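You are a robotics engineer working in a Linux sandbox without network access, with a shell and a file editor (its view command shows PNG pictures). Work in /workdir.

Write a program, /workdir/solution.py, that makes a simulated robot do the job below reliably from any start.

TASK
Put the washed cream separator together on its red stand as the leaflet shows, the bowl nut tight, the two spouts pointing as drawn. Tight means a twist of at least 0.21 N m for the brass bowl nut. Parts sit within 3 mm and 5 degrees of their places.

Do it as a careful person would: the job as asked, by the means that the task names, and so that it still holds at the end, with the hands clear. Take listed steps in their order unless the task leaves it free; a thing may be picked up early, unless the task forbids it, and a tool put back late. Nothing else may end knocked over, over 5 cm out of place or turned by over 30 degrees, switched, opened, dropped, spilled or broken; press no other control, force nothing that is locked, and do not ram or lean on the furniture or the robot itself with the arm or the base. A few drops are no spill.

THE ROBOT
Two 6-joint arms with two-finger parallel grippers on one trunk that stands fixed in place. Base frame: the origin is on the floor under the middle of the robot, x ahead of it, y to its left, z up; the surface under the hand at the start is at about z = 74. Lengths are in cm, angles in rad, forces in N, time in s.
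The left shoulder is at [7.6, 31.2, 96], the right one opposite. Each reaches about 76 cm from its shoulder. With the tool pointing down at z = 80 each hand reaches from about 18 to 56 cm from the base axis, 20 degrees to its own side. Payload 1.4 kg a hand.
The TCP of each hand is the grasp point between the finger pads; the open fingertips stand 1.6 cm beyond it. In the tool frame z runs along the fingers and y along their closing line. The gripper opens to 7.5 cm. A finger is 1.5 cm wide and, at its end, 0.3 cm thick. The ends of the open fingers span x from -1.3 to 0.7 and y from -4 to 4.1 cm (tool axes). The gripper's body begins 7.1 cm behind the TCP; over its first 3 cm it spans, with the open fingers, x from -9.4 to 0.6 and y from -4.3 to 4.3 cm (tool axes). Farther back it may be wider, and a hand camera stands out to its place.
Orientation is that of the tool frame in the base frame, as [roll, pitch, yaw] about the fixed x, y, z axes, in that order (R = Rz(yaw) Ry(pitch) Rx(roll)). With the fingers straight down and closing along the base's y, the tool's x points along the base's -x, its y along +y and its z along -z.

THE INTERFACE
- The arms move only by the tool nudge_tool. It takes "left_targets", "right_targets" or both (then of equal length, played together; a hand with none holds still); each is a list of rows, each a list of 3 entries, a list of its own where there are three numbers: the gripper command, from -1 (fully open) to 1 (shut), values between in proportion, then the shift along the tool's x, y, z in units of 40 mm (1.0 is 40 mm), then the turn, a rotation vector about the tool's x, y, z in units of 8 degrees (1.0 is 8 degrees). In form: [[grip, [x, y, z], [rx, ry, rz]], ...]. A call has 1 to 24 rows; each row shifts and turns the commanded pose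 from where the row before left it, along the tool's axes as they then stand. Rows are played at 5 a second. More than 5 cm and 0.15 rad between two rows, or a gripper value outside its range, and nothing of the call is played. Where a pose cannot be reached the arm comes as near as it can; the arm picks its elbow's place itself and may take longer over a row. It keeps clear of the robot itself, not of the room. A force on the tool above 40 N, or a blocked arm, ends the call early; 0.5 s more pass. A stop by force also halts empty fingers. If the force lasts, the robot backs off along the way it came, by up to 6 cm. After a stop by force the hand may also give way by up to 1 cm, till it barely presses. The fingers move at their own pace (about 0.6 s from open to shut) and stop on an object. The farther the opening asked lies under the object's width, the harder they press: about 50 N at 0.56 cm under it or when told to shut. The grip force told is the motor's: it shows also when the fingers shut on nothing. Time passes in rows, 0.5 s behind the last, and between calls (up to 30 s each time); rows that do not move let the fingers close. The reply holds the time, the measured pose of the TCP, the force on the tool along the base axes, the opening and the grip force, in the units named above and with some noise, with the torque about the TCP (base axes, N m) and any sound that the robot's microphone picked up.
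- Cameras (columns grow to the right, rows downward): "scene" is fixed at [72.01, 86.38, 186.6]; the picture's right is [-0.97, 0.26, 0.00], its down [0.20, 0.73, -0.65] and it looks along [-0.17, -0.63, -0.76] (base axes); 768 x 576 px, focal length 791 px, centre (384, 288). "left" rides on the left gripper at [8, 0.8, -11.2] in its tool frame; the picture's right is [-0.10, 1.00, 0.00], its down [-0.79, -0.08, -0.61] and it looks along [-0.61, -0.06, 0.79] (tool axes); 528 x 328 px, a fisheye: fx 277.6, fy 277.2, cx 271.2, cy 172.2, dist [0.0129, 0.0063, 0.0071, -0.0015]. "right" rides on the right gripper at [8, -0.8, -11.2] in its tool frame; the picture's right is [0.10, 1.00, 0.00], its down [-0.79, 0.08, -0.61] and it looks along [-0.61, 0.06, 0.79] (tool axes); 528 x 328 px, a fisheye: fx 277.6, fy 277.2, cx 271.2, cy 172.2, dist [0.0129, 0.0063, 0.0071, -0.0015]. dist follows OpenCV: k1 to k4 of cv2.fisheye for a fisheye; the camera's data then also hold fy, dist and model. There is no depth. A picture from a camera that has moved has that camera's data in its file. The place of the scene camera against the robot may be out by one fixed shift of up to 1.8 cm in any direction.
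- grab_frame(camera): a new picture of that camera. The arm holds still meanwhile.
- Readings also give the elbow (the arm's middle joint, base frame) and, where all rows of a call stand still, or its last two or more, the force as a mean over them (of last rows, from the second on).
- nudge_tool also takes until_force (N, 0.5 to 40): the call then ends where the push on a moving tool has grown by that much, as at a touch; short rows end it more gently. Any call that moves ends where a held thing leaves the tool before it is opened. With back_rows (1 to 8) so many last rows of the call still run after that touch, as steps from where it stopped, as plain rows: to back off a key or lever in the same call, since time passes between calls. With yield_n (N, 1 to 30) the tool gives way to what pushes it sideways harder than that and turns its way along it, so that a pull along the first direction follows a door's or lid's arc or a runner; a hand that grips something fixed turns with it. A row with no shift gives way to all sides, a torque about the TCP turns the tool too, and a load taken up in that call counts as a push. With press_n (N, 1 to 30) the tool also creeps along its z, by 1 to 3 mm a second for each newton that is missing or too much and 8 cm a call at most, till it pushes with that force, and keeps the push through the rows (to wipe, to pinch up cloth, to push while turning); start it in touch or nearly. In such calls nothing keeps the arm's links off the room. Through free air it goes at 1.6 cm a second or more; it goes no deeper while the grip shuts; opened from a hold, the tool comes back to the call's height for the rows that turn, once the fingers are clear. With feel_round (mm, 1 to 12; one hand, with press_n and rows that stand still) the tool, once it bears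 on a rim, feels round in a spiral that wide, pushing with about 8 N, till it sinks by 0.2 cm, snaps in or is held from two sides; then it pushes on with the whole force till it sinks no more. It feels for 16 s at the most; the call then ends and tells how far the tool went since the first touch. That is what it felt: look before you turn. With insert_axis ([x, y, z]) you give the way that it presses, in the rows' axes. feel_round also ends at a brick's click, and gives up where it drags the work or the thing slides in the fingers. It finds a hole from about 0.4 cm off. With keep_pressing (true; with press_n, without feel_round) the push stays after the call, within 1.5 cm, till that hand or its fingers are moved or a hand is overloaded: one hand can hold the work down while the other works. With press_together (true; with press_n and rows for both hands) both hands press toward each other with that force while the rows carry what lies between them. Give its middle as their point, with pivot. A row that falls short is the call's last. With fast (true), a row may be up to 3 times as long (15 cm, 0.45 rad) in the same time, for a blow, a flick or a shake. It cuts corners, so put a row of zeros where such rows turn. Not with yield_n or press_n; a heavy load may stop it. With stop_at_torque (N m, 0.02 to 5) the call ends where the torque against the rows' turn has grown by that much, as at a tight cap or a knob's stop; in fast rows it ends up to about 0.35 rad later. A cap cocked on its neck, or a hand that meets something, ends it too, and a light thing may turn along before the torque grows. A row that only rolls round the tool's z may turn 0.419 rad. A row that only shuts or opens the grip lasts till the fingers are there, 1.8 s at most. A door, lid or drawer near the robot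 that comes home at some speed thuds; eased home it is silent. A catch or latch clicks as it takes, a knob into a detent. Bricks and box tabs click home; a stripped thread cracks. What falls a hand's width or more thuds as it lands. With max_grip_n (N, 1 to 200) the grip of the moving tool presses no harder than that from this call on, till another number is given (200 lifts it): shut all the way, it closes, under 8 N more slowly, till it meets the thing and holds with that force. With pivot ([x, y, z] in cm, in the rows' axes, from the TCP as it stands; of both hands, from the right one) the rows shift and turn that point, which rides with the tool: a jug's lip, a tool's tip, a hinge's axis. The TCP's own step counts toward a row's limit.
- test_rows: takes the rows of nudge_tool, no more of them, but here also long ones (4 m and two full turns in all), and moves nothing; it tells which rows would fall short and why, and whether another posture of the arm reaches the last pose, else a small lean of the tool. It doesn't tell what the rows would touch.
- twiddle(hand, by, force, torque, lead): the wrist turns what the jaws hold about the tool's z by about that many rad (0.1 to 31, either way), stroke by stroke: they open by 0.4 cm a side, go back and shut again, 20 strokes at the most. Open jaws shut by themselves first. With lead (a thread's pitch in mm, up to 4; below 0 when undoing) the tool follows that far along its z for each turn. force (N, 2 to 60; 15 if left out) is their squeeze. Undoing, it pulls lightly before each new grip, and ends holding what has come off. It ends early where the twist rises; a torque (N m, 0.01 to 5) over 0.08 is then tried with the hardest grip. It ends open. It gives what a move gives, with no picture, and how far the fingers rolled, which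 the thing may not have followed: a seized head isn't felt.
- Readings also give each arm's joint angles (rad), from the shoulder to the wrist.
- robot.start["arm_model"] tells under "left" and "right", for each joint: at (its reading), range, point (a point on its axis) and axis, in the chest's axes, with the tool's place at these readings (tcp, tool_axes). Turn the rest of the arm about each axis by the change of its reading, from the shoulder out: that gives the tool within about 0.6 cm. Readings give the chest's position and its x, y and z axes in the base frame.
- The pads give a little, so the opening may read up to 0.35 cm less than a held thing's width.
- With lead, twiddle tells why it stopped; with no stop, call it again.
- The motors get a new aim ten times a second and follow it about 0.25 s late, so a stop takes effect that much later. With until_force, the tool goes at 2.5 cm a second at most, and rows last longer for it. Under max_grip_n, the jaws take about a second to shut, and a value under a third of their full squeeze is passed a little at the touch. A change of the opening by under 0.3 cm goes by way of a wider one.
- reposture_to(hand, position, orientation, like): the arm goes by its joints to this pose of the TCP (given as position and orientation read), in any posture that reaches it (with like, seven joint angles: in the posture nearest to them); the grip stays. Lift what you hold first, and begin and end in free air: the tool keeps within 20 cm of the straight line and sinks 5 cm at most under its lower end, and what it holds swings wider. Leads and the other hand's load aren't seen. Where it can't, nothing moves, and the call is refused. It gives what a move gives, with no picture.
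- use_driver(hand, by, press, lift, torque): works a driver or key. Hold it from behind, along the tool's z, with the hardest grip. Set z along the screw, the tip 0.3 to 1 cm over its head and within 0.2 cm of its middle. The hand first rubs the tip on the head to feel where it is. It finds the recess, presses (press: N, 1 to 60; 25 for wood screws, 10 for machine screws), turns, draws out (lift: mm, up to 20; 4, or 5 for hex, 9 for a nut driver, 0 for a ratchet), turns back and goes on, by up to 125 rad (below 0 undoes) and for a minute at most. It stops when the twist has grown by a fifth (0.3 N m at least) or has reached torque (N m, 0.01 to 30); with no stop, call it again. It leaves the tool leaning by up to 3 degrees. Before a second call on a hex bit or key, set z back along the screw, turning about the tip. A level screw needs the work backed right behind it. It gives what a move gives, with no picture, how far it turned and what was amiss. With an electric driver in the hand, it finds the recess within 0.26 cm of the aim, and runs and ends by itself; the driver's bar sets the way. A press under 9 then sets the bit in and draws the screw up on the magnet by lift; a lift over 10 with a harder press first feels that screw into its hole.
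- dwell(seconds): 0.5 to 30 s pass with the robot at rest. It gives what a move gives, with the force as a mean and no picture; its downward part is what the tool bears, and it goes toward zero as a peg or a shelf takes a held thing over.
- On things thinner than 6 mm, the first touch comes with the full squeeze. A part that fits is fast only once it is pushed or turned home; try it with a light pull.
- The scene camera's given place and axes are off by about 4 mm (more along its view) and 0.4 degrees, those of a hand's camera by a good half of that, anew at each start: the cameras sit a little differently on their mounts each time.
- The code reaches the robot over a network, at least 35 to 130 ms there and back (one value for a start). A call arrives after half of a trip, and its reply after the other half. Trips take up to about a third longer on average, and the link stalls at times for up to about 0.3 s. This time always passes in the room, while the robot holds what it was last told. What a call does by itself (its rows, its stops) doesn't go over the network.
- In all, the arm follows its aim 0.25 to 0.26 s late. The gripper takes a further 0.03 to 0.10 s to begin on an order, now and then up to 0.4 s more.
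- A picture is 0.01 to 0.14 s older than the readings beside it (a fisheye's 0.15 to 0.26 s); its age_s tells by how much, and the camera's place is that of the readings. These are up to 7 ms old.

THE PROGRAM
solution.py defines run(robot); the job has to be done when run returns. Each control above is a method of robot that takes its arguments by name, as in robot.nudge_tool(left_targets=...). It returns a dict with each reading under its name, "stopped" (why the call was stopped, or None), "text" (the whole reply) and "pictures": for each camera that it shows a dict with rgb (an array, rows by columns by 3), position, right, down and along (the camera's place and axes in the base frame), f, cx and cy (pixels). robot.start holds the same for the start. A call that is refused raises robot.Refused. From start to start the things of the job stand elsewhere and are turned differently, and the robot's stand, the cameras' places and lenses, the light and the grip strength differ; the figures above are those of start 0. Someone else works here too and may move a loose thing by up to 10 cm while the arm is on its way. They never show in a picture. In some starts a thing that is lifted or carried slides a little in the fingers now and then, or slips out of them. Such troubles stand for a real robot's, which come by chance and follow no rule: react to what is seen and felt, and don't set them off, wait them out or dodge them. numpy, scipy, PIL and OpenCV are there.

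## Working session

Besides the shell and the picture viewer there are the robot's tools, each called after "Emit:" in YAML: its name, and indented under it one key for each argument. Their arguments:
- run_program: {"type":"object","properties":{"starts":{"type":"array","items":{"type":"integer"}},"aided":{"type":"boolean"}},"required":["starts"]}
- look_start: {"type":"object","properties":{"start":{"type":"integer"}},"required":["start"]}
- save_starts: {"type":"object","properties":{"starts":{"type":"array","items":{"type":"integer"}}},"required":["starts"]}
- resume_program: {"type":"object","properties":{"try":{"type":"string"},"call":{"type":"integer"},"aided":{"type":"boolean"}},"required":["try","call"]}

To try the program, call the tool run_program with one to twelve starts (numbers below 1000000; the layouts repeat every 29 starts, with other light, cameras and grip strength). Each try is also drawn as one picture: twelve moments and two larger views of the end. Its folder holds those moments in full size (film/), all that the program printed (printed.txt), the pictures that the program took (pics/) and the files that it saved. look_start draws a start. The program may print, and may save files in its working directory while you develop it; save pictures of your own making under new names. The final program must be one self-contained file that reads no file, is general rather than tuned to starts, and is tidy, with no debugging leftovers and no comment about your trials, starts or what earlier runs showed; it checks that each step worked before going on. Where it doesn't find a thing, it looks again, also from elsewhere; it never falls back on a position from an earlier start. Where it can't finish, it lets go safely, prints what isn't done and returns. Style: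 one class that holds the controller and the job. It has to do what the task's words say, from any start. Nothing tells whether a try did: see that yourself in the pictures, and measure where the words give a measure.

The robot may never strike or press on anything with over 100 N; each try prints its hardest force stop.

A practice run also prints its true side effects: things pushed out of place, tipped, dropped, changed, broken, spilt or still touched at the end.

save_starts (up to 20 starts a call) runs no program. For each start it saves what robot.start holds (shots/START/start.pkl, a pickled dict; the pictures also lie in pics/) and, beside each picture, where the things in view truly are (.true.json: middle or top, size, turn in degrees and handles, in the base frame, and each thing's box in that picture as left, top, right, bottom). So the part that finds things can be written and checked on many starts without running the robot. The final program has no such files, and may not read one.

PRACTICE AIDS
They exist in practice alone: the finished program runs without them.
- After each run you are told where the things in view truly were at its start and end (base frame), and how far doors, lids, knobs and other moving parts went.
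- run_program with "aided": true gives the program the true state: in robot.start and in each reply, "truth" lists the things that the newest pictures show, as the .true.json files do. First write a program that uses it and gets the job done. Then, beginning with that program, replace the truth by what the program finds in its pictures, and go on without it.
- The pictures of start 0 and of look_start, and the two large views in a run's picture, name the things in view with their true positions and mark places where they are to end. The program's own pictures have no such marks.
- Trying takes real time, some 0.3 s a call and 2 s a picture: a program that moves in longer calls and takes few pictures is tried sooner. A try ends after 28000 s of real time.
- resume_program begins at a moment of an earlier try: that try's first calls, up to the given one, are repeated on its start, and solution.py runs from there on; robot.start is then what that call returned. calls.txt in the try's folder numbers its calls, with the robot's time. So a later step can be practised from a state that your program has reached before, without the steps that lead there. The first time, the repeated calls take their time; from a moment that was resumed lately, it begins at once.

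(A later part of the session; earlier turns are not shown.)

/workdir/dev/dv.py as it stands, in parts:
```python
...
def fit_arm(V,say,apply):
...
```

```bash
cd /workdir; cat dev/vis.py; cat dev/dv.py; cat dev/mont.py; cat dev/models0.py
```

```text
import cv2
class Cam:
    def __init__(s,pic):
        s.C=np.array(pic['position'],float)
        s.R=Rot.from_matrix(np.array([pic['right'],pic['down'],pic['along']]).T).as_matrix()
        s.f=np.array([pic['f'],pic.get('fy',pic['f'])]); s.c=np.array([pic['cx'],pic['cy']])+PIXOFF
        s.k=pic.get('dist'); s.rgb=pic['rgb']; s.h,s.w=s.rgb.shape[:2]
    def px(s,Q):
        if s.k is None: return Q[...,:2]/np.maximum(Q[...,2:],1e-3)*s.f+s.c
        r=np.hypot(Q[...,0],Q[...,1])+1e-9; t=np.arctan2(r,Q[...,2]); u=t*t; k=s.k
        return Q[...,:2]*(t*(1+u*(k[0]+u*(k[1]+u*(k[2]+u*k[3]))))/r)[...,None]*s.f+s.c
    def project(s,P): return s.px((P-s.C)@s.R)
    def ray(s,uv):
        a=(np.asarray(uv,float)-s.c)/s.f
        if s.k is None: d=np.concatenate([a,np.ones_like(a[...,:1])],-1)
        else:
            r=np.hypot(a[...,0],a[...,1])+1e-9; t=r.copy(); k=s.k
            for _ in range(6): u=t*t; t=r/(1+u*(k[0]+u*(k[1]+u*(k[2]+u*k[3]))))
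            d=np.concatenate([a*(np.sin(t)/r)[...,None],np.cos(t)[...,None]],-1)
        return d@s.R.T
    def hit(s,uv,z):
        d=s.ray(uv); return s.C+d*((z-s.C[2])/d[...,2])[...,None]
PIXOFF=-.5
def blocked(prof,P,C,eps=.06):
    """does the segment P->C cut the solid of revolution? (part frame)"""
    D=C-P; L=np.linalg.norm(D,axis=1)[:,None]; D=D/L
    a0=prof[:-1]; d=prof[1:]-a0
    dz=np.where(np.abs(d[:,1])<1e-3,1e-3,d[:,1]); k=d[:,0]/dz
    r0=a0[:,0]+k*(P[:,2:]-a0[:,1]); r1=k*D[:,2:]
    A=(D[:,:2]**2).sum(1)[:,None]-r1**2; B=(P[:,:2]*D[:,:2]).sum(1)[:,None]-r0*r1; Cc=(P[:,:2]**2).sum(1)[:,None]-r0**2
    disc=B*B-A*Cc; sq=np.sqrt(np.maximum(disc,0)); A=np.where(np.abs(A)<1e-12,1e-12,A); out=np.zeros(len(P),bool)
    for sg in (-1,1):
        t=(-B+sg*sq)/A; u=(P[:,2:]+t*D[:,2:]-a0[:,1])/dz
        out|=((disc>0)&(t>eps)&(t<L)&(u>=0)&(u<=1)).any(1)
    return out
def edges(prof,marks,C,sp):
    """visible edge samples: (i,j,u,phi) with point=(1-u)*prof[i]+u*prof[j] at azimuth phi; P, tangent T"""
    I=[];J=[];U=[];PH=[]; az=np.arctan2(C[1],C[0]); rc=np.hypot(C[0],C[1])
    for i in marks:
        n=int(max(12,2*np.pi*prof[i,0]/sp)); PH.append(az+np.arange(n)*2*np.pi/n); I+= [i]*n; J+=[i]*n; U.append(np.zeros(n))
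    for i in range(len(prof)-1):
        d=prof[i+1]-prof[i]; L=np.hypot(*d)
        if d[1]<.25 or L<.3 or prof[i,0]<.01: continue
        c=(prof[i,0]+d[0]/d[1]*(C[2]-prof[i,1]))/max(rc,1e-6)
        if abs(c)<1:
            n=int(max(1,L/sp))
            for sg in (-1,1): PH.append(np.full(n,az+sg*np.arccos(c))); I+=[i]*n; J+=[i+1]*n; U.append((np.arange(n)+.5)/n)
    I=np.array(I);J=np.array(J);U=np.concatenate(U);PH=np.concatenate(PH)
    P=epts(prof,I,J,U,PH); d=prof[J]-prof[I]; c,s_=np.cos(PH),np.sin(PH)
    T=np.where((I==J)[:,None],np.stack([-s_,c,0*c],1),np.stack([d[:,0]*c,d[:,0]*s_,d[:,1]],1))
    Pt=P+np.where((I==J)[:,None],0,.02*np.stack([c,s_,0*c],1))
    v=~blocked(prof,Pt,C)
    T=T/np.linalg.norm(T,axis=1)[:,None]
    return I[v],J[v],U[v],PH[v],P[v],T[v]
def epts(prof,I,J,U,PH):
    q=prof[I]*(1-U[:,None])+prof[J]*U[:,None]
    return np.stack([q[:,0]*np.cos(PH),q[:,0]*np.sin(PH),q[:,1]],1)
def sample(img,uv):
    sh=uv.shape[:-1]; m=uv.reshape(-1,2).astype(np.float32); n=len(m); pad=(-n)%512
    m=np.vstack([m,np.zeros((pad,2),np.float32)]).reshape(-1,512,2)
    o=cv2.remap(img,m,None,cv2.INTER_LINEAR,borderMode=cv2.BORDER_REPLICATE)
    return o.reshape(n+pad,-1)[:n].reshape(*sh,-1)
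import pickle,json,glob,sys
exec(open('/workdir/dev/kin.py').read().split("if __name__")[0]); exec(open('/workdir/dev/vis.py').read())
from mont import mont
def draw(cam,things,M,sc=2,box=None,col=(0,255,255)):
    im=cv2.resize(cam.rgb[...,::-1],None,fx=sc,fy=sc,interpolation=cv2.INTER_CUBIC)
    for n,p in things:
        prof=np.array(M[n],float); P=edges(prof,[i for i in range(len(prof)) if prof[i,0]>.05],cam.C-p,np.linalg.norm(cam.C-p)/cam.f[0]*8/sc)[4]+p
        for u in (cam.project(P)+.5)*sc-.5:
            if 0<=u[0]<im.shape[1]-1 and 0<=u[1]<im.shape[0]-1: im[int(round(u[1])),int(round(u[0]))]=col
    return im
import scipy.sparse as sps, scipy.sparse.linalg as spl
def prep(cam):
    if hasattr(cam,'img'): return
    g=cam.rgb.astype(np.float32); g=np.sqrt(g+4); g*=10/np.median(g)
    cam.img=cv2.GaussianBlur(g,(0,0),.6)
    b=cv2.GaussianBlur(g,(0,0),1.); gx=cv2.Sobel(b,5,1,0)/8; gy=cv2.Sobel(b,5,0,1)/8
    O=[]
    for k in range(8):
        a=k*np.pi/8; m=np.linalg.norm(gx*np.cos(a)+gy*np.sin(a),axis=2); t=np.linalg.norm(-gx*np.sin(a)+gy*np.cos(a),axis=2)
        m=np.maximum(m-t,0); O.append(m/(m+.2))
    cam.O=np.array(O)
def pix_edges(cam,n,p,M,spx=3,R=np.eye(3)):
    prof=np.array(M[n],float); C=R.T@(cam.C-p)
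    I,J,U,PH,P,T=edges(prof,[i for i in range(len(prof)-(np.allclose(prof[0],prof[-1]))) if prof[i,0]>.12 and i not in SMOOTH.get(n,())],C,np.linalg.norm(C)/cam.f[0]*spx)
    P=P@R.T+p; uv=cam.project(P); t=cam.project(P+.01*T@R.T)-uv; t/=np.linalg.norm(t,axis=1)[:,None]+1e-12
    ok=(uv[:,0]>3)&(uv[:,0]<cam.w-4)&(uv[:,1]>3)&(uv[:,1]<cam.h-4)&(((P-cam.C)@cam.R)[:,2]>0)
    if getattr(cam,'mask',None) is not None: ok[ok]=~cam.mask[uv[ok,1].astype(int),uv[ok,0].astype(int)]
    return [a[ok] for a in (I,J,U,PH,P,uv,t)]
SMOOTH={}
def measure(cam,uv,t,W):
    n=np.stack([-t[:,1],t[:,0]],1); s=np.arange(-W-1,W+1.01,.5)
    v=sum(sample(cam.img,uv[:,None]+n[:,None]*s[:,None]+k*t[:,None]) for k in (-1,0,1))/3
    g=np.linalg.norm(v[:,2:]-v[:,:-2],axis=2); s=s[1:-1]
    pk=(g[:,1:-1]>=g[:,2:])&(g[:,1:-1]>g[:,:-2]); gg=g[:,1:-1]
    sc=np.where(pk,gg/(gg+.4)*np.exp(-.5*(s[1:-1]/(W*.6))**2),0); k=sc.argmax(1); a=np.arange(len(k))
    l,m,r=g[a,k],g[a,k+1],g[a,k+2]; d=s[k+1]+.25*(l-r)/np.minimum(l-2*m+r,-1e-6)
    w=np.where(sc[a,k]>0,m*m/(m*m+.3**2),0)
    return n,np.where(w>0,d,0),w
def coarse(cam,things,M,rng=30,rolls=np.arange(-6,7,1.5)):
    best=(-1,); R0=cam.R.copy(); O=np.array([cv2.GaussianBlur(o,(0,0),1.5) for o in cam.O])
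    if getattr(cam,'mask',None) is not None: O[:,cam.mask]=.1
    for it in range(2):
        R0=cam.R.copy(); E=[pix_edges(cam,n,p,M,4) for n,p in things]; P=np.vstack([e[4] for e in E]); t=np.vstack([e[6] for e in E]); b=np.round((np.arctan2(t[:,1],t[:,0])+np.pi/2)/(np.pi/8)).astype(int)%8
        g=np.arange(-7,7.1,.7) if it==0 else np.arange(-1,1.1,.25)
        for a in g:
            Rs=Rot.from_rotvec(np.radians([[a,c,r] for c in g for r in (rolls if it==0 else np.arange(-1.5,1.6,.5))])).as_matrix()
            uv=np.round(cam.px(((P-cam.C)@R0)@Rs)).astype(int); sc=O[b,uv[...,1].clip(0,cam.h-1),uv[...,0].clip(0,cam.w-1)].mean(1)
            if sc.max()>best[0]: best=(sc.max(),R0@Rs[sc.argmax()])
        cam.R=best[1]
    return best[0]
def bundle(views,M,Ws,free_prof=True,fixed=(),M0=None,possig=None,verbose=True):
    """views: list of (cam,things) ; things: list of [name,pos] shared objects"""
    objs=[]; 
    for c,th in views:
        for o in th:
            if not any(o is q for q in objs): objs.append(o)
    for o in objs:
        if len(o)<3: o.append(o[1].copy())
    oi={id(o):6*len(views)+3*i for i,o in enumerate(objs)}; N=6*len(views)+3*len(objs); pi={}
    for n in M: pi[n]=N; N+=2*len(M[n])
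    for W in Ws:
        rows=[];cols=[];vals=[];rs=[];m=0; stat=[]
        for vi,(cam,th) in enumerate(views):
            st=[]
            for o in th:
                n,p=o[:2]; I,J,U,PH,P,uv,t=pix_edges(cam,n,p,M)
                if len(I)<8: continue
                nn,d,w=measure(cam,uv,t,W); st.append(np.abs(d)[w>.5]); w=np.sqrt(w/(1+(d/(W*.25))**2))/.7
                G=np.stack([((cam.project(P+e*.01)-uv)*nn).sum(1)/.01 for e in np.eye(3)],1)
                Jc=np.hstack([-G,-np.cross(P-cam.C,G)]); gr=G[:,0]*np.cos(PH)+G[:,1]*np.sin(PH)
                A=np.hstack([Jc,G]+([np.stack([gr*(1-U),G[:,2]*(1-U),gr*U,G[:,2]*U],1)] if free_prof else []))
                C_=np.hstack([np.tile(np.r_[6*vi+np.arange(6),oi[id(o)]+np.arange(3)],(len(I),1))]+([pi[n]+np.stack([2*I,2*I+1,2*J,2*J+1],1)] if free_prof else []))
                rows.append(np.repeat(m+np.arange(len(I)),A.shape[1])); cols.append(C_.ravel()); vals.append((A*w[:,None]).ravel()); rs.append(d*w); m+=len(I)
            stat.append(np.median(np.concatenate(st)) if st else 0)
        A=sps.csr_matrix((np.concatenate(vals),(np.concatenate(rows),np.concatenate(cols))),(m,N)); H=(A.T@A).toarray(); g=A.T@np.concatenate(rs)
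        pr=np.zeros(N); r0=np.zeros(N); pr[:6*len(views)]=np.tile([1,1,1,100,100,100],len(views))
        for o in objs:
            i=oi[id(o)]; sg=np.array(possig.get(o[0],(.03,.03,.02))); pr[i:i+3]=1/sg**2; r0[i:i+3]=o[2]-o[1]
        for n in M:
            k=len(M[n]); pr[pi[n]:pi[n]+2*k]=1/.1**2; r0[pi[n]:pi[n]+2*k]=(np.array(M0[n])-np.array(M[n])).ravel()
            a=np.array(M0[n])
            for i in range(k):
                if a[i,1]==0: pr[pi[n]+2*i+1]=1e6
                if n not in ('stand','nut','plug') and (a[i,1]==a[:,1].max()): pr[pi[n]+2*i+1]=1e5
                if i<k-1:
                    for c in (0,1):
                        if a[i,c]==a[i+1,c]:
                            u,v=pi[n]+2*i+c,pi[n]+2*i+2+c; e=M[n][i][c]-M[n][i+1][c]; kk=TIE
                            H[u,u]+=kk;H[v,v]+=kk;H[u,v]-=kk;H[v,u]-=kk; g[u]-=kk*e; g[v]+=kk*e
        x=np.linalg.solve(H+np.diag(pr),g+pr*r0)
        for vi,(cam,th) in enumerate(views): cam.C=cam.C+x[6*vi:6*vi+3]; cam.R=rotv(x[6*vi+3:6*vi+6])@cam.R
        for o in objs: o[1]=o[1]+x[oi[id(o)]:oi[id(o)]+3]
        if free_prof:
            for n in M:
                cl=np.allclose(M[n][0],M[n][-1]); M[n]=np.array(M[n],float)+x[pi[n]:pi[n]+2*len(M[n])].reshape(-1,2)
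                if cl: M[n][-1]=M[n][0]
    if verbose: print('median px',np.round(stat,2))
    return H,pi
TIE=3000
def fingermask(cams):
    v=np.percentile([c.rgb.max(2) for c in cams],75,axis=0); g=np.percentile([c.rgb.astype(int).max(2)-c.rgb.min(2) for c in cams],75,axis=0)
    m=cv2.morphologyEx(((v<75)&(g<14)).astype(np.uint8),cv2.MORPH_OPEN,np.ones((3,3))); m=cv2.morphologyEx(m,cv2.MORPH_CLOSE,np.ones((11,11)))
    n,l=cv2.connectedComponents(m); m=(l==l[310,270]).astype(np.uint8)
    return cv2.dilate(m,np.ones((9,9)))>0
def truth_things(T):
    th=[]
    for t in T:
        p=np.array(t['centre'][:2]+t['foot_top_z'][:1])
        if 'spout' in t['name']: a=np.radians(t['yaw']); p[:2]-=2.85*np.array([np.cos(a),np.sin(a)])
        th.append([t['name'],p])
    return th
def tri(obs):
    A=np.zeros((3,3)); b=np.zeros(3)
    for c,uv in obs:
        d=unit(c.ray(np.array(uv,float))); Q=np.eye(3)-np.outer(d,d); A+=Q; b+=Q@c.C
    return np.linalg.solve(A,b)
def crop(cam,th,M,o,size=390,m=1.15,gam=.7):
    prof=np.array(M[o[0]]); r=np.hypot(prof[:,0].max(),prof[:,1].max()/2)*m; c=o[1]+[0,0,prof[:,1].max()/2]
    v=Cam.__new__(Cam); v.C=cam.C; d=unit(c-cam.C); x=unit(np.cross(d,UP)); v.R=np.array([x,np.cross(d,x),d]).T; v.k=None
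    v.f=np.ones(2)*size/2/r*np.linalg.norm(c-cam.C); v.c=np.ones(2)*(size-1)/2
    uv=np.stack(np.meshgrid(np.arange(size),np.arange(size)),-1); mp=cam.project(v.C+v.ray(uv)).astype(np.float32)
    v.rgb=(255*(cv2.remap(cam.rgb,mp,None,cv2.INTER_CUBIC)/255.)**gam).astype(np.uint8)
    return draw(v,[o[:2]],M,1,col=(255,0,255))
from scipy.optimize import least_squares
def joints(side,p,R):
    """axes and points of the six joints"""
    s=1 if side=='left' else -1; q=ik(side,p,R)[0]; az=-s*q[0]; e=np.array([np.cos(az),np.sin(az),0]); n=np.cross(UP,e)
    b=np.array([6,30*s,96.]); a1=q[1]; a2=a1+q[3]-E0; a3=a1+q[3]+q[4]; d=lambda a:np.sin(a)*e+np.cos(a)*UP
    p2=b+2*e; p3=p2+L1*d(a1); p4=p3+L2*d(a2); p5=p4+L3*d(a3)
    return np.array([UP,n,n,n,np.cross(n,d(a3)),R[:,2]]),np.array([b,p2,p3,p4,p5,p5])
def errcols(c,flex=True):
    p=np.array(c.rep[c.side+'_position']); R=rpy2R(c.rep[c.side+'_orientation']); A,P=joints(c.side,p,R)
    Jq=np.hstack([np.cross(A,c.C0-P),A]).T
    ms=[(1,(P[1]+P[2])/2,1.2),(2,(P[2]+P[3])/2,.9),(3,P[4],.4),(5,P[4]+7*R[:,2],.7)]
    tau=np.array([sum(np.cross(x-P[j],[0,0,-9.81*m])@A[j]/100 for k,x,m in ms if k>=j) for j in range(6)])
    Z=np.zeros((3,3)); mount=np.block([[c.R0,Z],[Z,c.R0]])
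    return np.hstack([Jq,Jq[:,1:5]*tau[1:5],mount])
def campred(c,x):
    if not hasattr(c,'AP'):
        p=np.array(c.rep[c.side+'_position']); R=rpy2R(c.rep[c.side+'_orientation']); A,P=joints(c.side,p,R)
        ms=[(1,(P[1]+P[2])/2,1.2),(2,(P[2]+P[3])/2,.9),(3,P[4],.4),(5,P[4]+7*R[:,2],.7)]
        c.AP=A,P,np.array([sum(np.cross(y-P[j],[0,0,-9.81*m])@A[j]/100 for k,y,m in ms if k>=j) for j in range(6)])
    A,P,tau=c.AP; d=x[:6].copy(); d[1:5]+=x[6:10]*tau[1:5]
    C=c.C0+c.R0@x[10:13]; R=c.R0@rotv(x[13:16]); Q=rotv(A*d[:,None])
    for j in range(5,-1,-1): C=P[j]+Q[j]@(C-P[j]); R=Q[j]@R
    return C,R
def fit_arm(V,say,apply):
  X={}
  for s in ('left','right'):
    cs=[c for c in V if c.side==s]
    if not cs: continue
    sg=np.r_[[.1]*3,[.004]*3]; pr=np.r_[[.05]*6,[.005,.005,.02,.02],[.2]*3,[.005]*3]
    def res(x): return np.array([np.r_[c.C-C,logr(c.R@R.T)] for c in cs for C,R in [campred(c,x)]])
    x=least_squares(lambda x:np.r_[(res(x)/sg).ravel(),x/pr],np.zeros(16),x_scale=pr,loss='soft_l1',max_nfev=30).x; X[s]=x
    print(s,np.degrees(x[:10]).round(2),x[10:13].round(2),np.degrees(x[13:]).round(2)); r=res(x); print(' rms',r[:,:3].std(0).round(3),np.degrees(r[:,3:].std(0)).round(2),'mad',np.median(abs(r[:,:3]),0).round(3),np.degrees(np.median(abs(r[:,3:]),0)).round(2))
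    for c,e in zip(cs,r):
        if say and (abs(e[:3]).max()>.2 or abs(e[3:]).max()>.008): print(c.i,e[:3].round(2),np.degrees(e[3:]).round(1),end='|')
        if apply: c.C,c.R=campred(c,x)
  return X
import sys,cv2,numpy as np
def mont(ims,out,cols=3,sc=1.):
    ims=[cv2.resize(i,None,fx=sc,fy=sc,interpolation=cv2.INTER_CUBIC if sc>1 else cv2.INTER_AREA) for i in ims]
    h=max(i.shape[0] for i in ims); w=max(i.shape[1] for i in ims)
    ims=[cv2.copyMakeBorder(i,0,h-i.shape[0],0,w-i.shape[1],0) for i in ims]
    while len(ims)%cols: ims.append(ims[0]*0)
    cv2.imwrite(out,np.vstack([np.hstack(ims[i:i+cols]) for i in range(0,len(ims),cols)]),[1,90])
if __name__=='__main__':
    ims=[]
    for f in sys.argv[3:]:
        i=cv2.imread(f); cv2.putText(i,f.split('/')[-1][:-4],(4,14),0,.5,(0,255,255),1); ims.append(i)
    mont(ims,'/workdir/v/a.jpg',int(sys.argv[1]),float(sys.argv[2]))
# profiles run counter-clockwise: bottom outward, up the outside, inward over the top
M={
'stand':[(0,0),(7.5,0),(7.5,.7),(6.7,.7),(6.2,6.5),(5.2,6.6),(5.2,7.2),(4.7,7.2),(4.7,6.6),(1.5,6.6),(1.5,7.4),(.35,7.4),(.35,8.3),(0,8.4)],
'bowl base':[(0,0),(3.5,0),(3.5,.8),(2.8,.8),(2.8,1.2),(.6,1.2),(.6,8.3),(.45,8.8),(.33,8.8),(.33,7),(0,7)],
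'black sealing ring':[(2.9,0),(3.3,0),(3.3,.5),(2.9,.5),(2.9,0)],
'disc holder':[(0,0),(2.7,0),(1.5,1.8),(.85,1.8),(.85,4.6),(.65,4.6),(.65,1),(0,1)],
'silver disc':[(0,0),(2.7,0),(1.5,1.8),(.95,1.8),(.95,1),(0,1)],
'brass disc':[(0,0),(2.7,0),(1.5,1.8),(1.3,1.8),(1.3,2.8),(.95,2.8),(.95,1),(0,1)],
'bowl hood':[(0,0),(3.2,0),(3.2,3),(1.6,5.5),(1.7,6),(.65,6),(.65,4),(0,4)],
'white milk spout':[(4.3,0),(4.6,0),(4.6,4.4),(5.8,4.4),(5.8,6.6),(5.5,6.6),(5.5,4.8),(4.4,4.8),(4.4,5.8),(4.1,5.8),(4.1,4.4),(4.3,0)],
'yellow cream spout':[(2.5,0),(5.3,0),(5.8,.8),(5.8,4),(5.5,4),(5.5,1),(2.8,1),(2.8,1.5),(2.5,1.5),(2.5,0)],
'blue float chamber':[(0,0),(5.3,0),(5.8,.6),(5.8,3.6),(5.5,3.6),(5.5,.5),(3.1,.5),(3.1,1.2),(2.8,1.2),(2.8,.5),(0,.5)],
'orange float':[(0,0),(2.6,0),(2.6,2),(0,2)],
'milk tank':[(0,0),(5.3,0),(8.2,3.5),(8.5,8.5),(8.2,8.5),(7.9,3.6),(5.2,.5),(1,.5),(1,2),(.6,2),(.6,.5),(0,.5)],
'nut':[(0,0),(1.5,0),(1.5,1.5),(.6,1.5),(.6,0.1),(0,0.1)],
'plug':[(0,0),(.55,0),(.55,7),(1.1,7),(1.1,9),(0,9)],
}
```

View /workdir/start0/pics/000_scene.png

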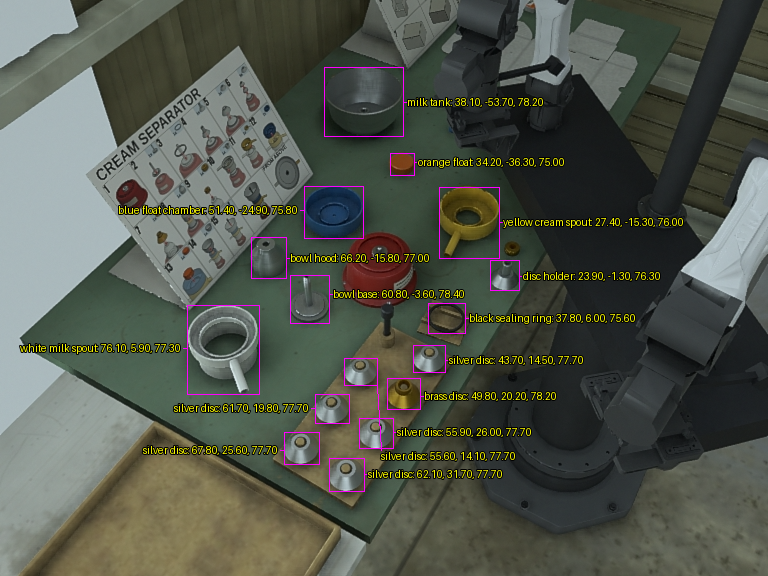

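```bash
cd /workdir; cat dev/t9.py; cat dev/t6.py; cat dev/e2.py; ls v | head -50; cat shots/5/pics/*scene*.true.json | head -60; python -c "
import pickle
exec(open('dev/dv.py').read().replace('from mont import mont',''))
V=pickle.load(open('dev/V4.pkl','rb'))
print(type(V),len(V))
M=V[2]
for k in M: print(k,np.round(M[k],2).tolist())
"
```

```text
from dv import *
np.set_printoptions(suppress=True,linewidth=200,precision=3)
cams=[]
for s in range(40):
    d=pickle.load(open(f'../shots/{s}/start.pkl','rb'))
    for h in ('left','right'):
        c=Cam(d['pictures'][h]); p=np.array(d[h+'_position']); R=rpy2R(d[h+'_orientation']); c.C=R.T@(c.C-p); c.R=R.T@c.R; c.side=h; c.wd=d[h+'_width']; prep(c); cams.append(c)
for h in ('left','right'):
    print(np.mean([c.C for c in cams if c.side==h],0),np.std([c.C for c in cams if c.side==h],0),np.degrees(np.std([logr(c.R@cams[h=='right'].R.T) for c in cams if c.side==h],0)))
# outline of one finger: (x, outward, z); slope on the inner face, ridge on the camera side
F=np.array([(-4.2,0,-2.2),(-2.3,0,-.3),(-.45,0,1.55),(.6,.3,1.55),(.65,.55,-.3),(.7,.85,-1.5),(.75,1.5,-3.3),(.8,2.1,-4.8)],float)
SEG=[(0,1),(1,2),(3,4),(4,5),(5,6),(6,7),(2,3)]
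def pts(F,w):
    I=[];J=[];U=[];S=[]
    for i,j in SEG:
        n=int(np.linalg.norm(F[i]-F[j])/.15) if (i,j)!=(2,3) else 3
        for sg in (-1,1): I+=[i]*n;J+=[j]*n;U+=list((np.arange(n)+.5)/n);S+=[sg]*n
    I,J,U,S=map(np.array,(I,J,U,S)); P=F[I]*(1-U[:,None])+F[J]*U[:,None]; T=F[J]-F[I]; P[:,1]=(P[:,1]+w/2)*S; T[:,1]*=S
    return I,J,U,S,P,T
for c in cams:
    c.C0=c.C.copy(); c.R0=c.R.copy(); I,J,U,S,P,T=pts(F,c.wd); uv=c.project(P); t=c.project(P+.01*T)-uv; b=np.round((np.arctan2(t[:,1],t[:,0])+np.pi/2)/(np.pi/8)).astype(int)%8
    g=np.arange(-.7,.71,.07); D=np.array([(a,e,z) for a in g for e in g for z in g[1::3]])@c.R.T
    uv=np.round(c.project(P-D[:,None])).astype(int); sc=c.O[b,uv[...,1].clip(0,327),uv[...,0].clip(0,527)].mean(1); c.C=c.C+D[sc.argmax()]
for W in (5,4,3,3,2,2,2,2):
    N=3*len(cams)+24; H=np.zeros((N,N)); g=np.zeros(N); med=[]
    for k,c in enumerate(cams):
        I,J,U,S,P,T=pts(F,c.wd); uv=c.project(P); t=c.project(P+.01*T)-uv; t/=np.linalg.norm(t,axis=1)[:,None]; n,d,w=measure(c,uv,t,W); med.append(np.median(abs(d))); w=w/(1+(d/(W*.25))**2)
        G=np.stack([((c.project(P+e*.01)-uv)*n).sum(1)/.01 for e in np.eye(3)],1); A=np.zeros((len(I),N)); A[:,3*k:3*k+3]=-G; G[:,1]*=S; a=np.arange(len(I))
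        for m in range(3): A[a,N-24+3*I+m]+=G[:,m]*(1-U); A[a,N-24+3*J+m]+=G[:,m]*U
        H+=A.T@(A*w[:,None]); g+=A.T@(w*d); H[3*k:3*k+3,3*k:3*k+3]+=np.eye(3)/.2**2; g[3*k:3*k+3]+=(c.C0-c.C)/.2**2
    pr=np.array([(10,1e8,1e8)]*2+[(1e3,1e8,1e3),(1e8,10,1e3)]+[(1e8,10,1e8)]*4).ravel(); H[N-24:,N-24:]+=np.diag(pr); x=np.linalg.solve(H,g); F=F+x[-24:].reshape(-1,3)
    for k,c in enumerate(cams): c.C=c.C+x[3*k:3*k+3]
print(F,np.median(med),np.max(med)); D=np.array([c.R.T@(c.C-c.C0) for c in cams]); print(D[::2].mean(0),D[1::2].mean(0),D.std(0),abs(D).max(0),D[10:12])
ims=[]
for c in cams[10:12]:
    im=cv2.resize((255*(c.rgb[...,::-1]/255.)**.6).astype(np.uint8),None,fx=2,fy=2,interpolation=2)
    for u in (c.project(pts(F,c.wd)[4])+.5)*2-.5: cv2.circle(im,tuple(np.round(u).astype(int)),1,(0,0,255),-1)
    ims.append(im[220:600,160:940])
mont(ims,'../v/a.jpg',2)
from dv import *
import copy
np.set_printoptions(suppress=True,linewidth=200)
V,th,M=pickle.load(open('V3.pkl','rb'))
M['stand']=np.array([(0,0),(7,0),(7,.6),(6.6,.6),(6,6.2),(5.85,6.7),(5.4,7),(5.2,7),(5.2,7.7),(5.1,7.8),(4.5,7.8),(4.5,7),(1.4,7),(1.4,7.8),(.33,7.8),(.33,8.5),(.15,8.75),(0,8.8)])
M['stand'][7:12,0]=[4.7,4.7,4.6,4.1,4.1]; M['stand'][7:12,1]=[7,7.5,7.6,7.6,7]
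SMOOTH.update({'stand':(4,5,6,15,16),'milk tank':(3,6)})
fit_arm(V,False,True)
V=[c for c in V if not 1044<c.i<1080]
ps={k:(1,1,.01) for k in ('stand','nut','plug')}; M0=copy.deepcopy(M)
ns=[o for o in th if o[0]!='stand']
bundle([(c,ns) for c in V],M,[6,4,3],False,M0=M,possig=ps)
fit_arm(V,False,True)
bundle([(c,ns) for c in V],M,[4,3,3,2.5,2,2],True,M0=M0,possig=ps)
fit_arm(V,True,False); print()
for n in M: print(repr(n)+':',[tuple(x) for x in np.round(M[n],2).tolist()],',')
pickle.dump((V,th,M),open('V4.pkl','wb'))
# (r,z) Hough of circles
D={c.i:c for c in V}; O={o[0]:o for o in th}
def hough(n,rmax,z0,z1,sc):
    r,z=np.meshgrid(np.arange(.02,rmax,.04),np.arange(z1,z0,-.04)); acc=np.zeros(r.shape); cnt=np.zeros(r.shape)+20; prof=np.array(M[n])
    for c in V:
        p=O[n][1]
        if np.linalg.norm(c.C-p)>36: continue
        gx=cv2.Sobel(c.img,5,1,0)/8; gy=cv2.Sobel(c.img,5,0,1)/8; G=np.dstack([gx,gy])
        for a in np.arange(0,6.28,.26):
            P=p+np.stack([r*np.cos(a),r*np.sin(a),z],-1); uv=c.project(P); t=c.project(P+.01*np.array([-np.sin(a),np.cos(a),0]))-uv; t/=np.linalg.norm(t,axis=-1)[...,None]
            ok=(uv>1).all(-1)&(uv[...,0]<525)&(uv[...,1]<325); ok[ok]=~c.mask[uv[ok][:,1].astype(int),uv[ok][:,0].astype(int)]
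            if not ok.any(): continue
            m=np.linalg.norm(sample(gx,uv)*t[...,1:]-sample(gy,uv)*t[...,:1],axis=-1); m=np.maximum(0,m-np.linalg.norm(sample(gx,uv)*t[...,:1]+sample(gy,uv)*t[...,1:],axis=-1)); acc+=ok*m/(m+.5); cnt+=ok
    im=acc/cnt; im=cv2.applyColorMap((255*im/im.max()).astype(np.uint8),cv2.COLORMAP_INFERNO); im=cv2.resize(im,None,fx=sc,fy=sc)
    f=lambda a,b:(int(a/.04*sc),int((z1-b)/.04*sc))
    for a in range(int(rmax)+1):
        for b in range(int(np.ceil(z0)),int(z1)+1): cv2.drawMarker(im,f(a,b),(255,255,255),0,5); 
        cv2.putText(im,str(a),(f(a,0)[0],12),0,.45,(255,255,255))
    for b in range(int(np.ceil(z0)),int(z1)+1): cv2.putText(im,str(b),f(0,b),0,.45,(255,255,255))
    cv2.polylines(im,[np.array([f(*q) for q in prof])],False,(0,255,0),1)
    return im
mont([hough('stand',7.6,-.5,9.3,2.6),hough('white milk spout',6.4,-.5,7.2,3.1),hough('milk tank',9,-.5,9,2.3)],'../v/a.jpg',3)
PL={'left':[((48,3,88),25,0,0),((48,3,87),40,0,0),((48,3,88),52,0,0),((48,3,88),40,25,0),((48,3,88),40,-25,0),((48,3,95),45,0,0),((48,3,88),40,0,0),((48,3,88),40,0,25),
 ((60,6,84),35,10,0),((55,25,85),20,0,0),((51,25,89),0,0,0),((55,25,85),45,-10,0),((39,16,89),35,0,0),((39,24.3,83),10,0,0),((39,32.7,82.5),35,0,0),((30.7,24.1,83),15,0,0),((30.7,24.1,83.5),40,0,0),((31.8,5.8,80),20,0,0),((31.8,5.8,81),40,0,0)],
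 'right':[((35.4,-12.9,79),15,0,0),((35.4,-12.9,80),42,0,0),((32.8,-5.8,82),10,0,0),((32.8,-5.8,82),42,0,0),((48,-13,86),35,0,0),((35,-33,83),0,0,0),((35,-33,82),42,0,0),((53,-26,80),35,0,0),((62,-14,83),32,-10,0),((58,-16,86),22,0,0),((67,-33,87),48,0,0),((62,-33,92),38,0,0),((48,3,87),40,0,0),((48,3,88),30,-20,-20)]}
def run(robot):
    x=X(robot)
    try:
        x.park('right')
        for h in ('left','right'):
            for p,t,da,ro in PL[h]:
                x.hop(h,*x.at(h,p,t,da,ro)); x.pic(h)
            if h=='left':
                p,R=x.at(h,(48,3,90),40); x.hop(h,p,R,z=92)
                for d in ((2,2,0),(-2,-2,0),(2,-2,0),(-2,2,0),(0,0,3),(0,0,-2)):
                    x.go(h,p+d,R,say=False); x.go(h,p,R,step=1,still=1); x.pic(h)
                for w in ((.1,0,0),(-.1,0,0),(0,.1,0),(0,-.1,0),(0,0,.1),(0,0,-.1)):
                    x.go(h,p,R@rotv(w),say=False); x.go(h,p,R,ang=.04,still=1); x.pic(h)
                for k in range(1,8): x.go(h,p+[0,.05*k,0],R,still=1)
                for k in range(1,8): x.go(h,p+[.05*k,.35,0],R,still=1)
            x.hop(h,*x.polar(h,0,30,98),z=95); x.park(h)
        x.go('left',*x.polar('left',-28,36,92))
        x.go('right',*x.polar('right',52,35,104,48))
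        for ro,g in ((0,-1),(-50,-1),(-100,-1),(40,-1),(40,1),(-50,1)):
            x.grip['left']=g; x.go('left',*x.polar('left',-28,36,92,0,ro),still=3); x.pic('right'); x.pic('left')
        x.pic('scene')
    finally: x.save()
a.jpg
a.png
leaf.pkl
sheet0.jpg
sheet12.jpg
sheet18.jpg
sheet24.jpg
sheet6.jpg
{"time_s": 0.0, "things": [{"name": "bowl base", "centre": [48.2, -12.8, 78.4], "size": [7.0, 7.0, 8.8], "yaw": 62.0, "tilt": 0, "foot_top_z": [74.0, 82.8], "box": [368, 207, 406, 260]}, {"name": "black sealing ring", "centre": [31.8, 5.8, 75.6], "size": [6.6, 6.6, 0.5], "yaw": -80.0, "tilt": 0, "foot_top_z": [75.4, 75.9], "box": [437, 307, 480, 336]}, {"name": "disc holder", "centre": [32.8, -5.8, 76.3], "size": [5.4, 5.4, 4.6], "yaw": 18.0, "tilt": 0, "foot_top_z": [74.0, 78.6], "box": [448, 260, 480, 295]}, {"name": "silver disc", "centre": [30.4, 40.9, 77.7], "size": [5.4, 5.4, 1.8], "yaw": -89.0, "tilt": 0, "foot_top_z": [76.8, 78.6], "box": [396, 496, 445, 540]}, {"name": "silver disc", "centre": [30.5, 32.5, 77.7], "size": [5.4, 5.4, 1.8], "yaw": -89.0, "tilt": 0, "foot_top_z": [76.8, 78.6], "box": [411, 437, 456, 475]}, {"name": "silver disc", "centre": [30.9, 15.7, 77.7], "size": [5.4, 5.4, 1.8], "yaw": -89.0, "tilt": 0, "foot_top_z": [76.8, 78.6], "box": [435, 344, 474, 374]}, {"name": "silver disc", "centre": [38.8, 41.1, 77.7], "size": [5.4, 5.4, 1.8], "yaw": -89.0, "tilt": 0, "foot_top_z": [76.8, 78.6], "box": [323, 481, 371, 524]}, {"name": "silver disc", "centre": [38.9, 32.7, 77.7], "size": [5.4, 5.4, 1.8], "yaw": -89.0, "tilt": 0, "foot_top_z": [76.8, 78.6], "box": [344, 424, 388, 461]}, {"name": "silver disc", "centre": [39.1, 24.3, 77.7], "size": [5.4, 5.4, 1.8], "yaw": -89.0, "tilt": 0, "foot_top_z": [76.8, 78.6], "box": [362, 376, 403, 409]}, {"name":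 "brass disc", "centre": [30.7, 24.1, 78.2], "size": [5.4, 5.4, 2.8], "yaw": -89.0, "tilt": 0, "foot_top_z": [76.8, 79.6], "box": [424, 383, 466, 421]}, {"name": "bowl hood", "centre": [60.6, 5.4, 77.0], "size": [6.4, 6.4, 6.0], "yaw": -150.0, "tilt": 0, "foot_top_z": [74.0, 80.0], "box": [265, 264, 306, 312]}, {"name": "white milk spout", "centre": [54.9, 28.0, 77.3], "size": [17.3, 11.6, 6.6], "yaw": 89.0, "tilt": 0, "foot_top_z": [74.0, 80.6], "box": [223, 328, 311, 434]}, {"name": "yellow cream spout", "centre": [38.1, -32.6, 76.0], "size": [17.3, 11.6, 4.0], "yaw": 10.0, "tilt": 0, "foot_top_z": [74.0, 78.0], "box": [416, 192, 500, 216]}, {"name": "blue float chamber", "centre": [62.6, -13.6, 75.8], "size": [11.6, 11.6, 3.6], "yaw": 77.0, "tilt": 0, "foot_top_z": [74.0, 77.6], "box": [282, 206, 345, 253]}, {"name": "orange float", "centre": [52.9, -26.3, 75.0], "size": [5.2, 5.2, 2.0], "yaw": -127.0, "tilt": 0, "foot_top_z": [74.0, 76.0], "box": [368, 196, 394, 217]}, {"name": "milk tank", "centre": [70.0, -33.3, 78.2], "size": [17.0, 17.0, 8.5], "yaw": -8.0, "tilt": 0, "foot_top_z": [74.0, 82.5], "box": [269, 132, 352, 197]}]}Traceback (most recent call last):
  File "<string>", line 4, in <module>
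    V=pickle.load(open('dev/V4.pkl','rb'))
ModuleNotFoundError: No module named 'dv'
```

```bash
cd /workdir/dev; python -c "
from dv import *
V,th,M=pickle.load(open('V4.pkl','rb'))
for k in M: print(repr(k),[tuple(x) for x in np.round(M[k],2).tolist()])
print([(o[0],o[1].round(2)) for o in th])
"; ls ../runs/005_start5/pics | head -100 | tr '\n' ' '; cd ../runs/005_start5/pics; python /workdir/dev/mont.py 3 1.0 $(ls *.png | sed -n '4p;5p;6p;16p;17p;18p;21p;50p;51p')
```

```text
'stand' [(0.0, 0.0), (7.0, 0.0), (7.0, 0.6), (6.6, 0.6), (6.0, 6.2), (5.85, 6.7), (5.4, 7.0), (4.7, 7.0), (4.7, 7.5), (4.6, 7.6), (4.1, 7.6), (4.1, 7.0), (1.4, 7.0), (1.4, 7.8), (0.33, 7.8), (0.33, 8.5), (0.15, 8.75), (0.0, 8.8)]
'bowl base' [(0.0, -0.0), (3.5, -0.0), (3.5, 0.78), (2.79, 0.8), (2.79, 1.13), (0.59, 1.17), (0.59, 8.26), (0.41, 8.8), (0.31, 8.8), (0.31, 7.0), (0.0, 7.0)]
'black sealing ring' [(3.0, 0.0), (3.26, 0.0), (3.28, 0.5), (2.85, 0.5), (3.0, 0.0)]
'disc holder' [(0.0, -0.0), (2.69, -0.0), (1.44, 1.81), (0.9, 1.82), (0.81, 4.6), (0.63, 4.6), (0.63, 1.0), (0.0, 1.0)]
'silver disc' [(0.0, -0.0), (2.69, -0.0), (1.44, 1.8), (0.94, 1.8), (1.0, 1.13), (0.0, 1.13)]
'brass disc' [(0.0, 0.0), (2.67, 0.0), (1.42, 1.82), (1.23, 1.82), (1.24, 2.8), (0.94, 2.8), (0.94, 1.05), (0.0, 1.05)]
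'bowl hood' [(0.0, -0.0), (3.18, -0.0), (3.18, 2.83), (1.66, 5.25), (1.69, 6.0), (0.59, 6.0), (0.59, 4.0), (0.0, 4.0)]
'white milk spout' [(4.68, -0.0), (5.02, 0.0), (5.02, 4.59), (5.81, 4.59), (5.8, 6.6), (5.47, 6.6), (5.48, 4.84), (4.21, 4.84), (4.22, 5.46), (3.99, 5.51), (3.98, 4.47), (4.7, 4.47), (4.68, -0.0)]
'yellow cream spout' [(2.71, -0.0), (5.13, 0.0), (5.14, 0.66), (5.77, 0.67), (5.8, 4.0), (5.48, 4.0), (5.5, 0.96), (2.87, 0.95), (2.88, 1.44), (2.58, 1.48), (2.71, -0.0)]
'blue float chamber' [(0.0, 0.0), (5.22, 0.0), (5.22, 0.63), (5.75, 0.64), (5.78, 3.59), (5.46, 3.6), (5.47, 1.01), (3.08, 1.01), (3.09, 1.69), (2.79, 1.58), (2.78, 1.02), (0.0, 1.02)]
'orange float' [(0.0, 0.0), (2.38, 0.0), (2.6, 1.99), (0.0, 2.0)]
'milk tank' [(0.0, 0.0), (5.2, 0.0), (5.29, 0.4), (7.47, 2.69), (8.6, 8.49), (8.38, 8.51), (7.5, 3.1), (5.35, 0.91), (1.17, 0.91), (1.17, 1.88), (0.69, 1.88), (0.69, 0.5), (0.0, 0.5)]
'nut' [(0.0, 0.0), (1.42, 0.0), (1.41, 1.28), (0.62, 1.3), (0.63, 0.11), (0.0, 0.11)]
'plug' [(0.0, -0.0), (0.56, -0.0), (0.54, 5.18), (1.06, 5.18), (1.05, 7.1), (0.0, 7.09)]
[('bowl base', array([ 48.2 , -12.86,  74.03])), ('black sealing ring', array([31.84,  5.81, 75.37])), ('disc holder', array([32.8 , -5.77, 74.  ])), ('silver disc', array([30.35, 40.94, 76.8 ])), ('silver disc', array([30.54, 32.52, 76.84])), ('silver disc', array([30.86, 15.72, 76.82])), ('silver disc', array([38.76, 41.1 , 76.79])), ('silver disc', array([38.93, 32.69, 76.83])), ('silver disc', array([39.09, 24.28, 76.81])), ('brass disc', array([30.71, 24.1 , 76.83])), ('bowl hood', array([60.61,  5.39, 73.98])), ('white milk spout', array([54.85, 25.15, 74.01])), ('yellow cream spout', array([ 35.32, -33.08,  74.01])), ('blue float chamber', array([ 62.63, -13.61,  74.  ])), ('orange float',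 array([ 52.86, -26.29,  73.91])), ('milk tank', array([ 70.01, -33.33,  73.92])), ('stand', array([48.01,  2.92, 74.04])), ('nut', array([ 35.45, -12.9 ,  74.02])), ('plug', array([39.28, 15.85, 78.1 ]))]
000_left.json 000_left.png 000_right.json 000_right.png 000_scene.json 000_scene.png 004_left.json 004_left.png 006_left.json 006_left.png 008_left.json 008_left.png 010_left.json 010_left.png 013_left.json 013_left.png 015_left.json 015_left.png 017_left.json 017_left.png 020_left.json 020_left.png 022_left.json 022_left.png 025_left.json 025_left.png 027_left.json 027_left.png 029_left.json 029_left.png 032_left.json 032_left.png 034_left.json 034_left.png 036_left.json 036_left.png 039_left.json 039_left.png 041_left.json 041_left.png 043_left.json 043_left.png 046_left.json 046_left.png 050_left.json 050_left.png 054_left.json 054_left.png 057_left.json 057_left.png 061_left.json 061_left.png 064_left.json 064_left.png 068_left.json 068_left.png 071_left.json 071_left.png 074_left.json 074_left.png 078_left.json 078_left.png 081_left.json 081_left.png 085_left.json 085_left.png 088_left.json 088_left.png 109_right.json 109_right.png 112_right.json 112_right.png 114_right.json 114_right.png 116_right.json 116_right.png 119_right.json 119_right.png 121_right.json 121_right.png 124_right.json 124_right.png 126_right.json 126_right.png 128_right.json 128_right.png 131_right.json 131_right.png 133_right.json 133_right.png 135_right.json 135_right.png 138_right.json 138_right.png 140_right.json 140_right.png 147_right.json 147_right.png 148_left.json 148_left.png 
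```

View /workdir/v/a.jpg

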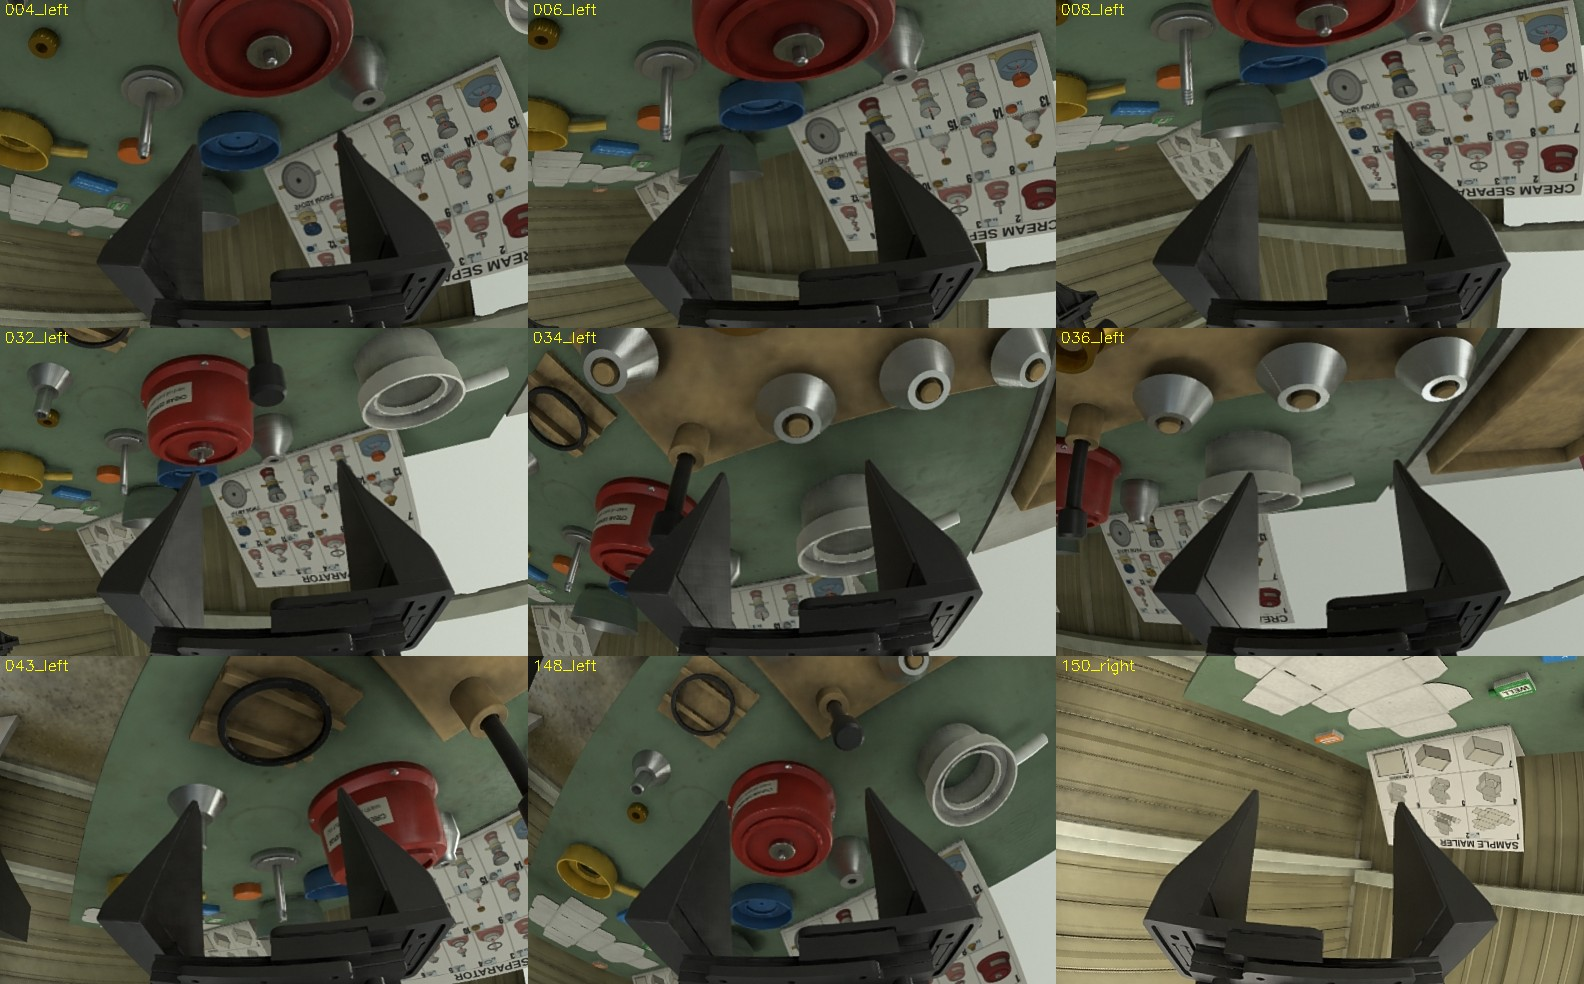

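```bash
cd /workdir/dev; python -c "
from dv import *
np.set_printoptions(suppress=True,linewidth=200,precision=2)
V,th,M=pickle.load(open('V4.pkl','rb'))
fit_arm(V,False,False)
S=set()
for s in range(40):
    d=pickle.load(open(f'../shots/{s}/start.pkl','rb'))
    T=json.load(open(glob.glob(f'../shots/{s}/pics/*scene*.true.json')[0]))['things']
    S.add((tuple(np.round(d['chest position'],0)),min(t['foot_top_z'][0] for t in T)))
print(S); print(d.keys()); print(d['pictures']['left'].keys(),d['pictures']['scene'].keys()); print(d['arm_model']['left'])
L=pickle.load(open('../runs/005_start5/log.pkl','rb'))
print(L[5][2]['text']); print(L[5][2].keys())
"
```

```text
left [-0.88 -5.81  6.07 -6.1  -1.99  2.13  0.33 -0.48  0.66  0.41] [-0.8  -0.26  0.02] [-0.08  0.17  0.4 ]
 rms [0.13 0.16 0.13] [0.27 0.31 0.18] mad [0.07 0.09 0.09] [0.18 0.19 0.12]
right [ 0.91 -0.76  0.09 -0.59  2.65 -0.99  0.05  0.09  0.5  -0.03] [ 0.12 -0.06  0.19] [ 0.05  0.02 -0.06]
 rms [0.11 0.07 0.07] [0.18 0.12 0.13] mad [0.07 0.05 0.02] [0.1  0.08 0.08]
{((np.float64(0.0), np.float64(0.0), np.float64(96.0)), 74.0)}
dict_keys(['stopped', 'text', 'time_s', 'left_position', 'left_orientation', 'left_wrist_force', 'left_ft_torque', 'left_width', 'left_grip_force', 'left_joint angles', 'left_elbow', 'right_position', 'right_orientation', 'right_wrist_force', 'right_ft_torque', 'right_width', 'right_grip_force', 'right_joint angles', 'right_elbow', 'chest position', 'chest axes', 'pictures', 'arm_model'])
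dict_keys(['position', 'right', 'down', 'along', 'f', 'cx', 'cy', 'fy', 'dist', 'model', 'age_s', 'rgb']) dict_keys(['position', 'right', 'down', 'along', 'f', 'cx', 'cy', 'age_s', 'rgb'])
{'at': [0.07749, -0.03159, 0.0, 1.80135, 1.36956, 1.57533, 0.07348], 'range': [[-2.58309, 3.01942], [-1.53589, 2.05949], [0.0, 0.0], [0.03491, 3.05433], [-1.53589, 1.53589], [0.03491, 3.10669], [-2.05949, 2.05949]], 'point': [[6.0, 30.0, -4.09], [7.99, 29.84, 0.0], [7.99, 29.84, 0.0], [7.16, 29.91, 26.39], [32.29, 27.96, 27.43], [36.24, 27.65, 20.04], [32.32, 27.98, 16.5]], 'axis': [[0.0, 0.0, -1.0], [0.0773, 0.997, 0.0], [0.0, 0.0, 0.0], [0.0773, 0.997, 0.0], [0.0773, 0.997, 0.0], [0.997, -0.0773, 0.0024], [-0.0028, -0.0044, 1.0]], 'slides': [False, False, False, False, False, False, False], 'tcp': [27.95, 28.05, 3.39], 'tool_axes': [[-1.0, 0.0039, -0.0027], [0.0039, 1.0, 0.0044], [0.0028, 0.0044, -1.0]]}
taken
dict_keys(['stopped', 'text', 'taken', 'truth', 'pictures'])
```

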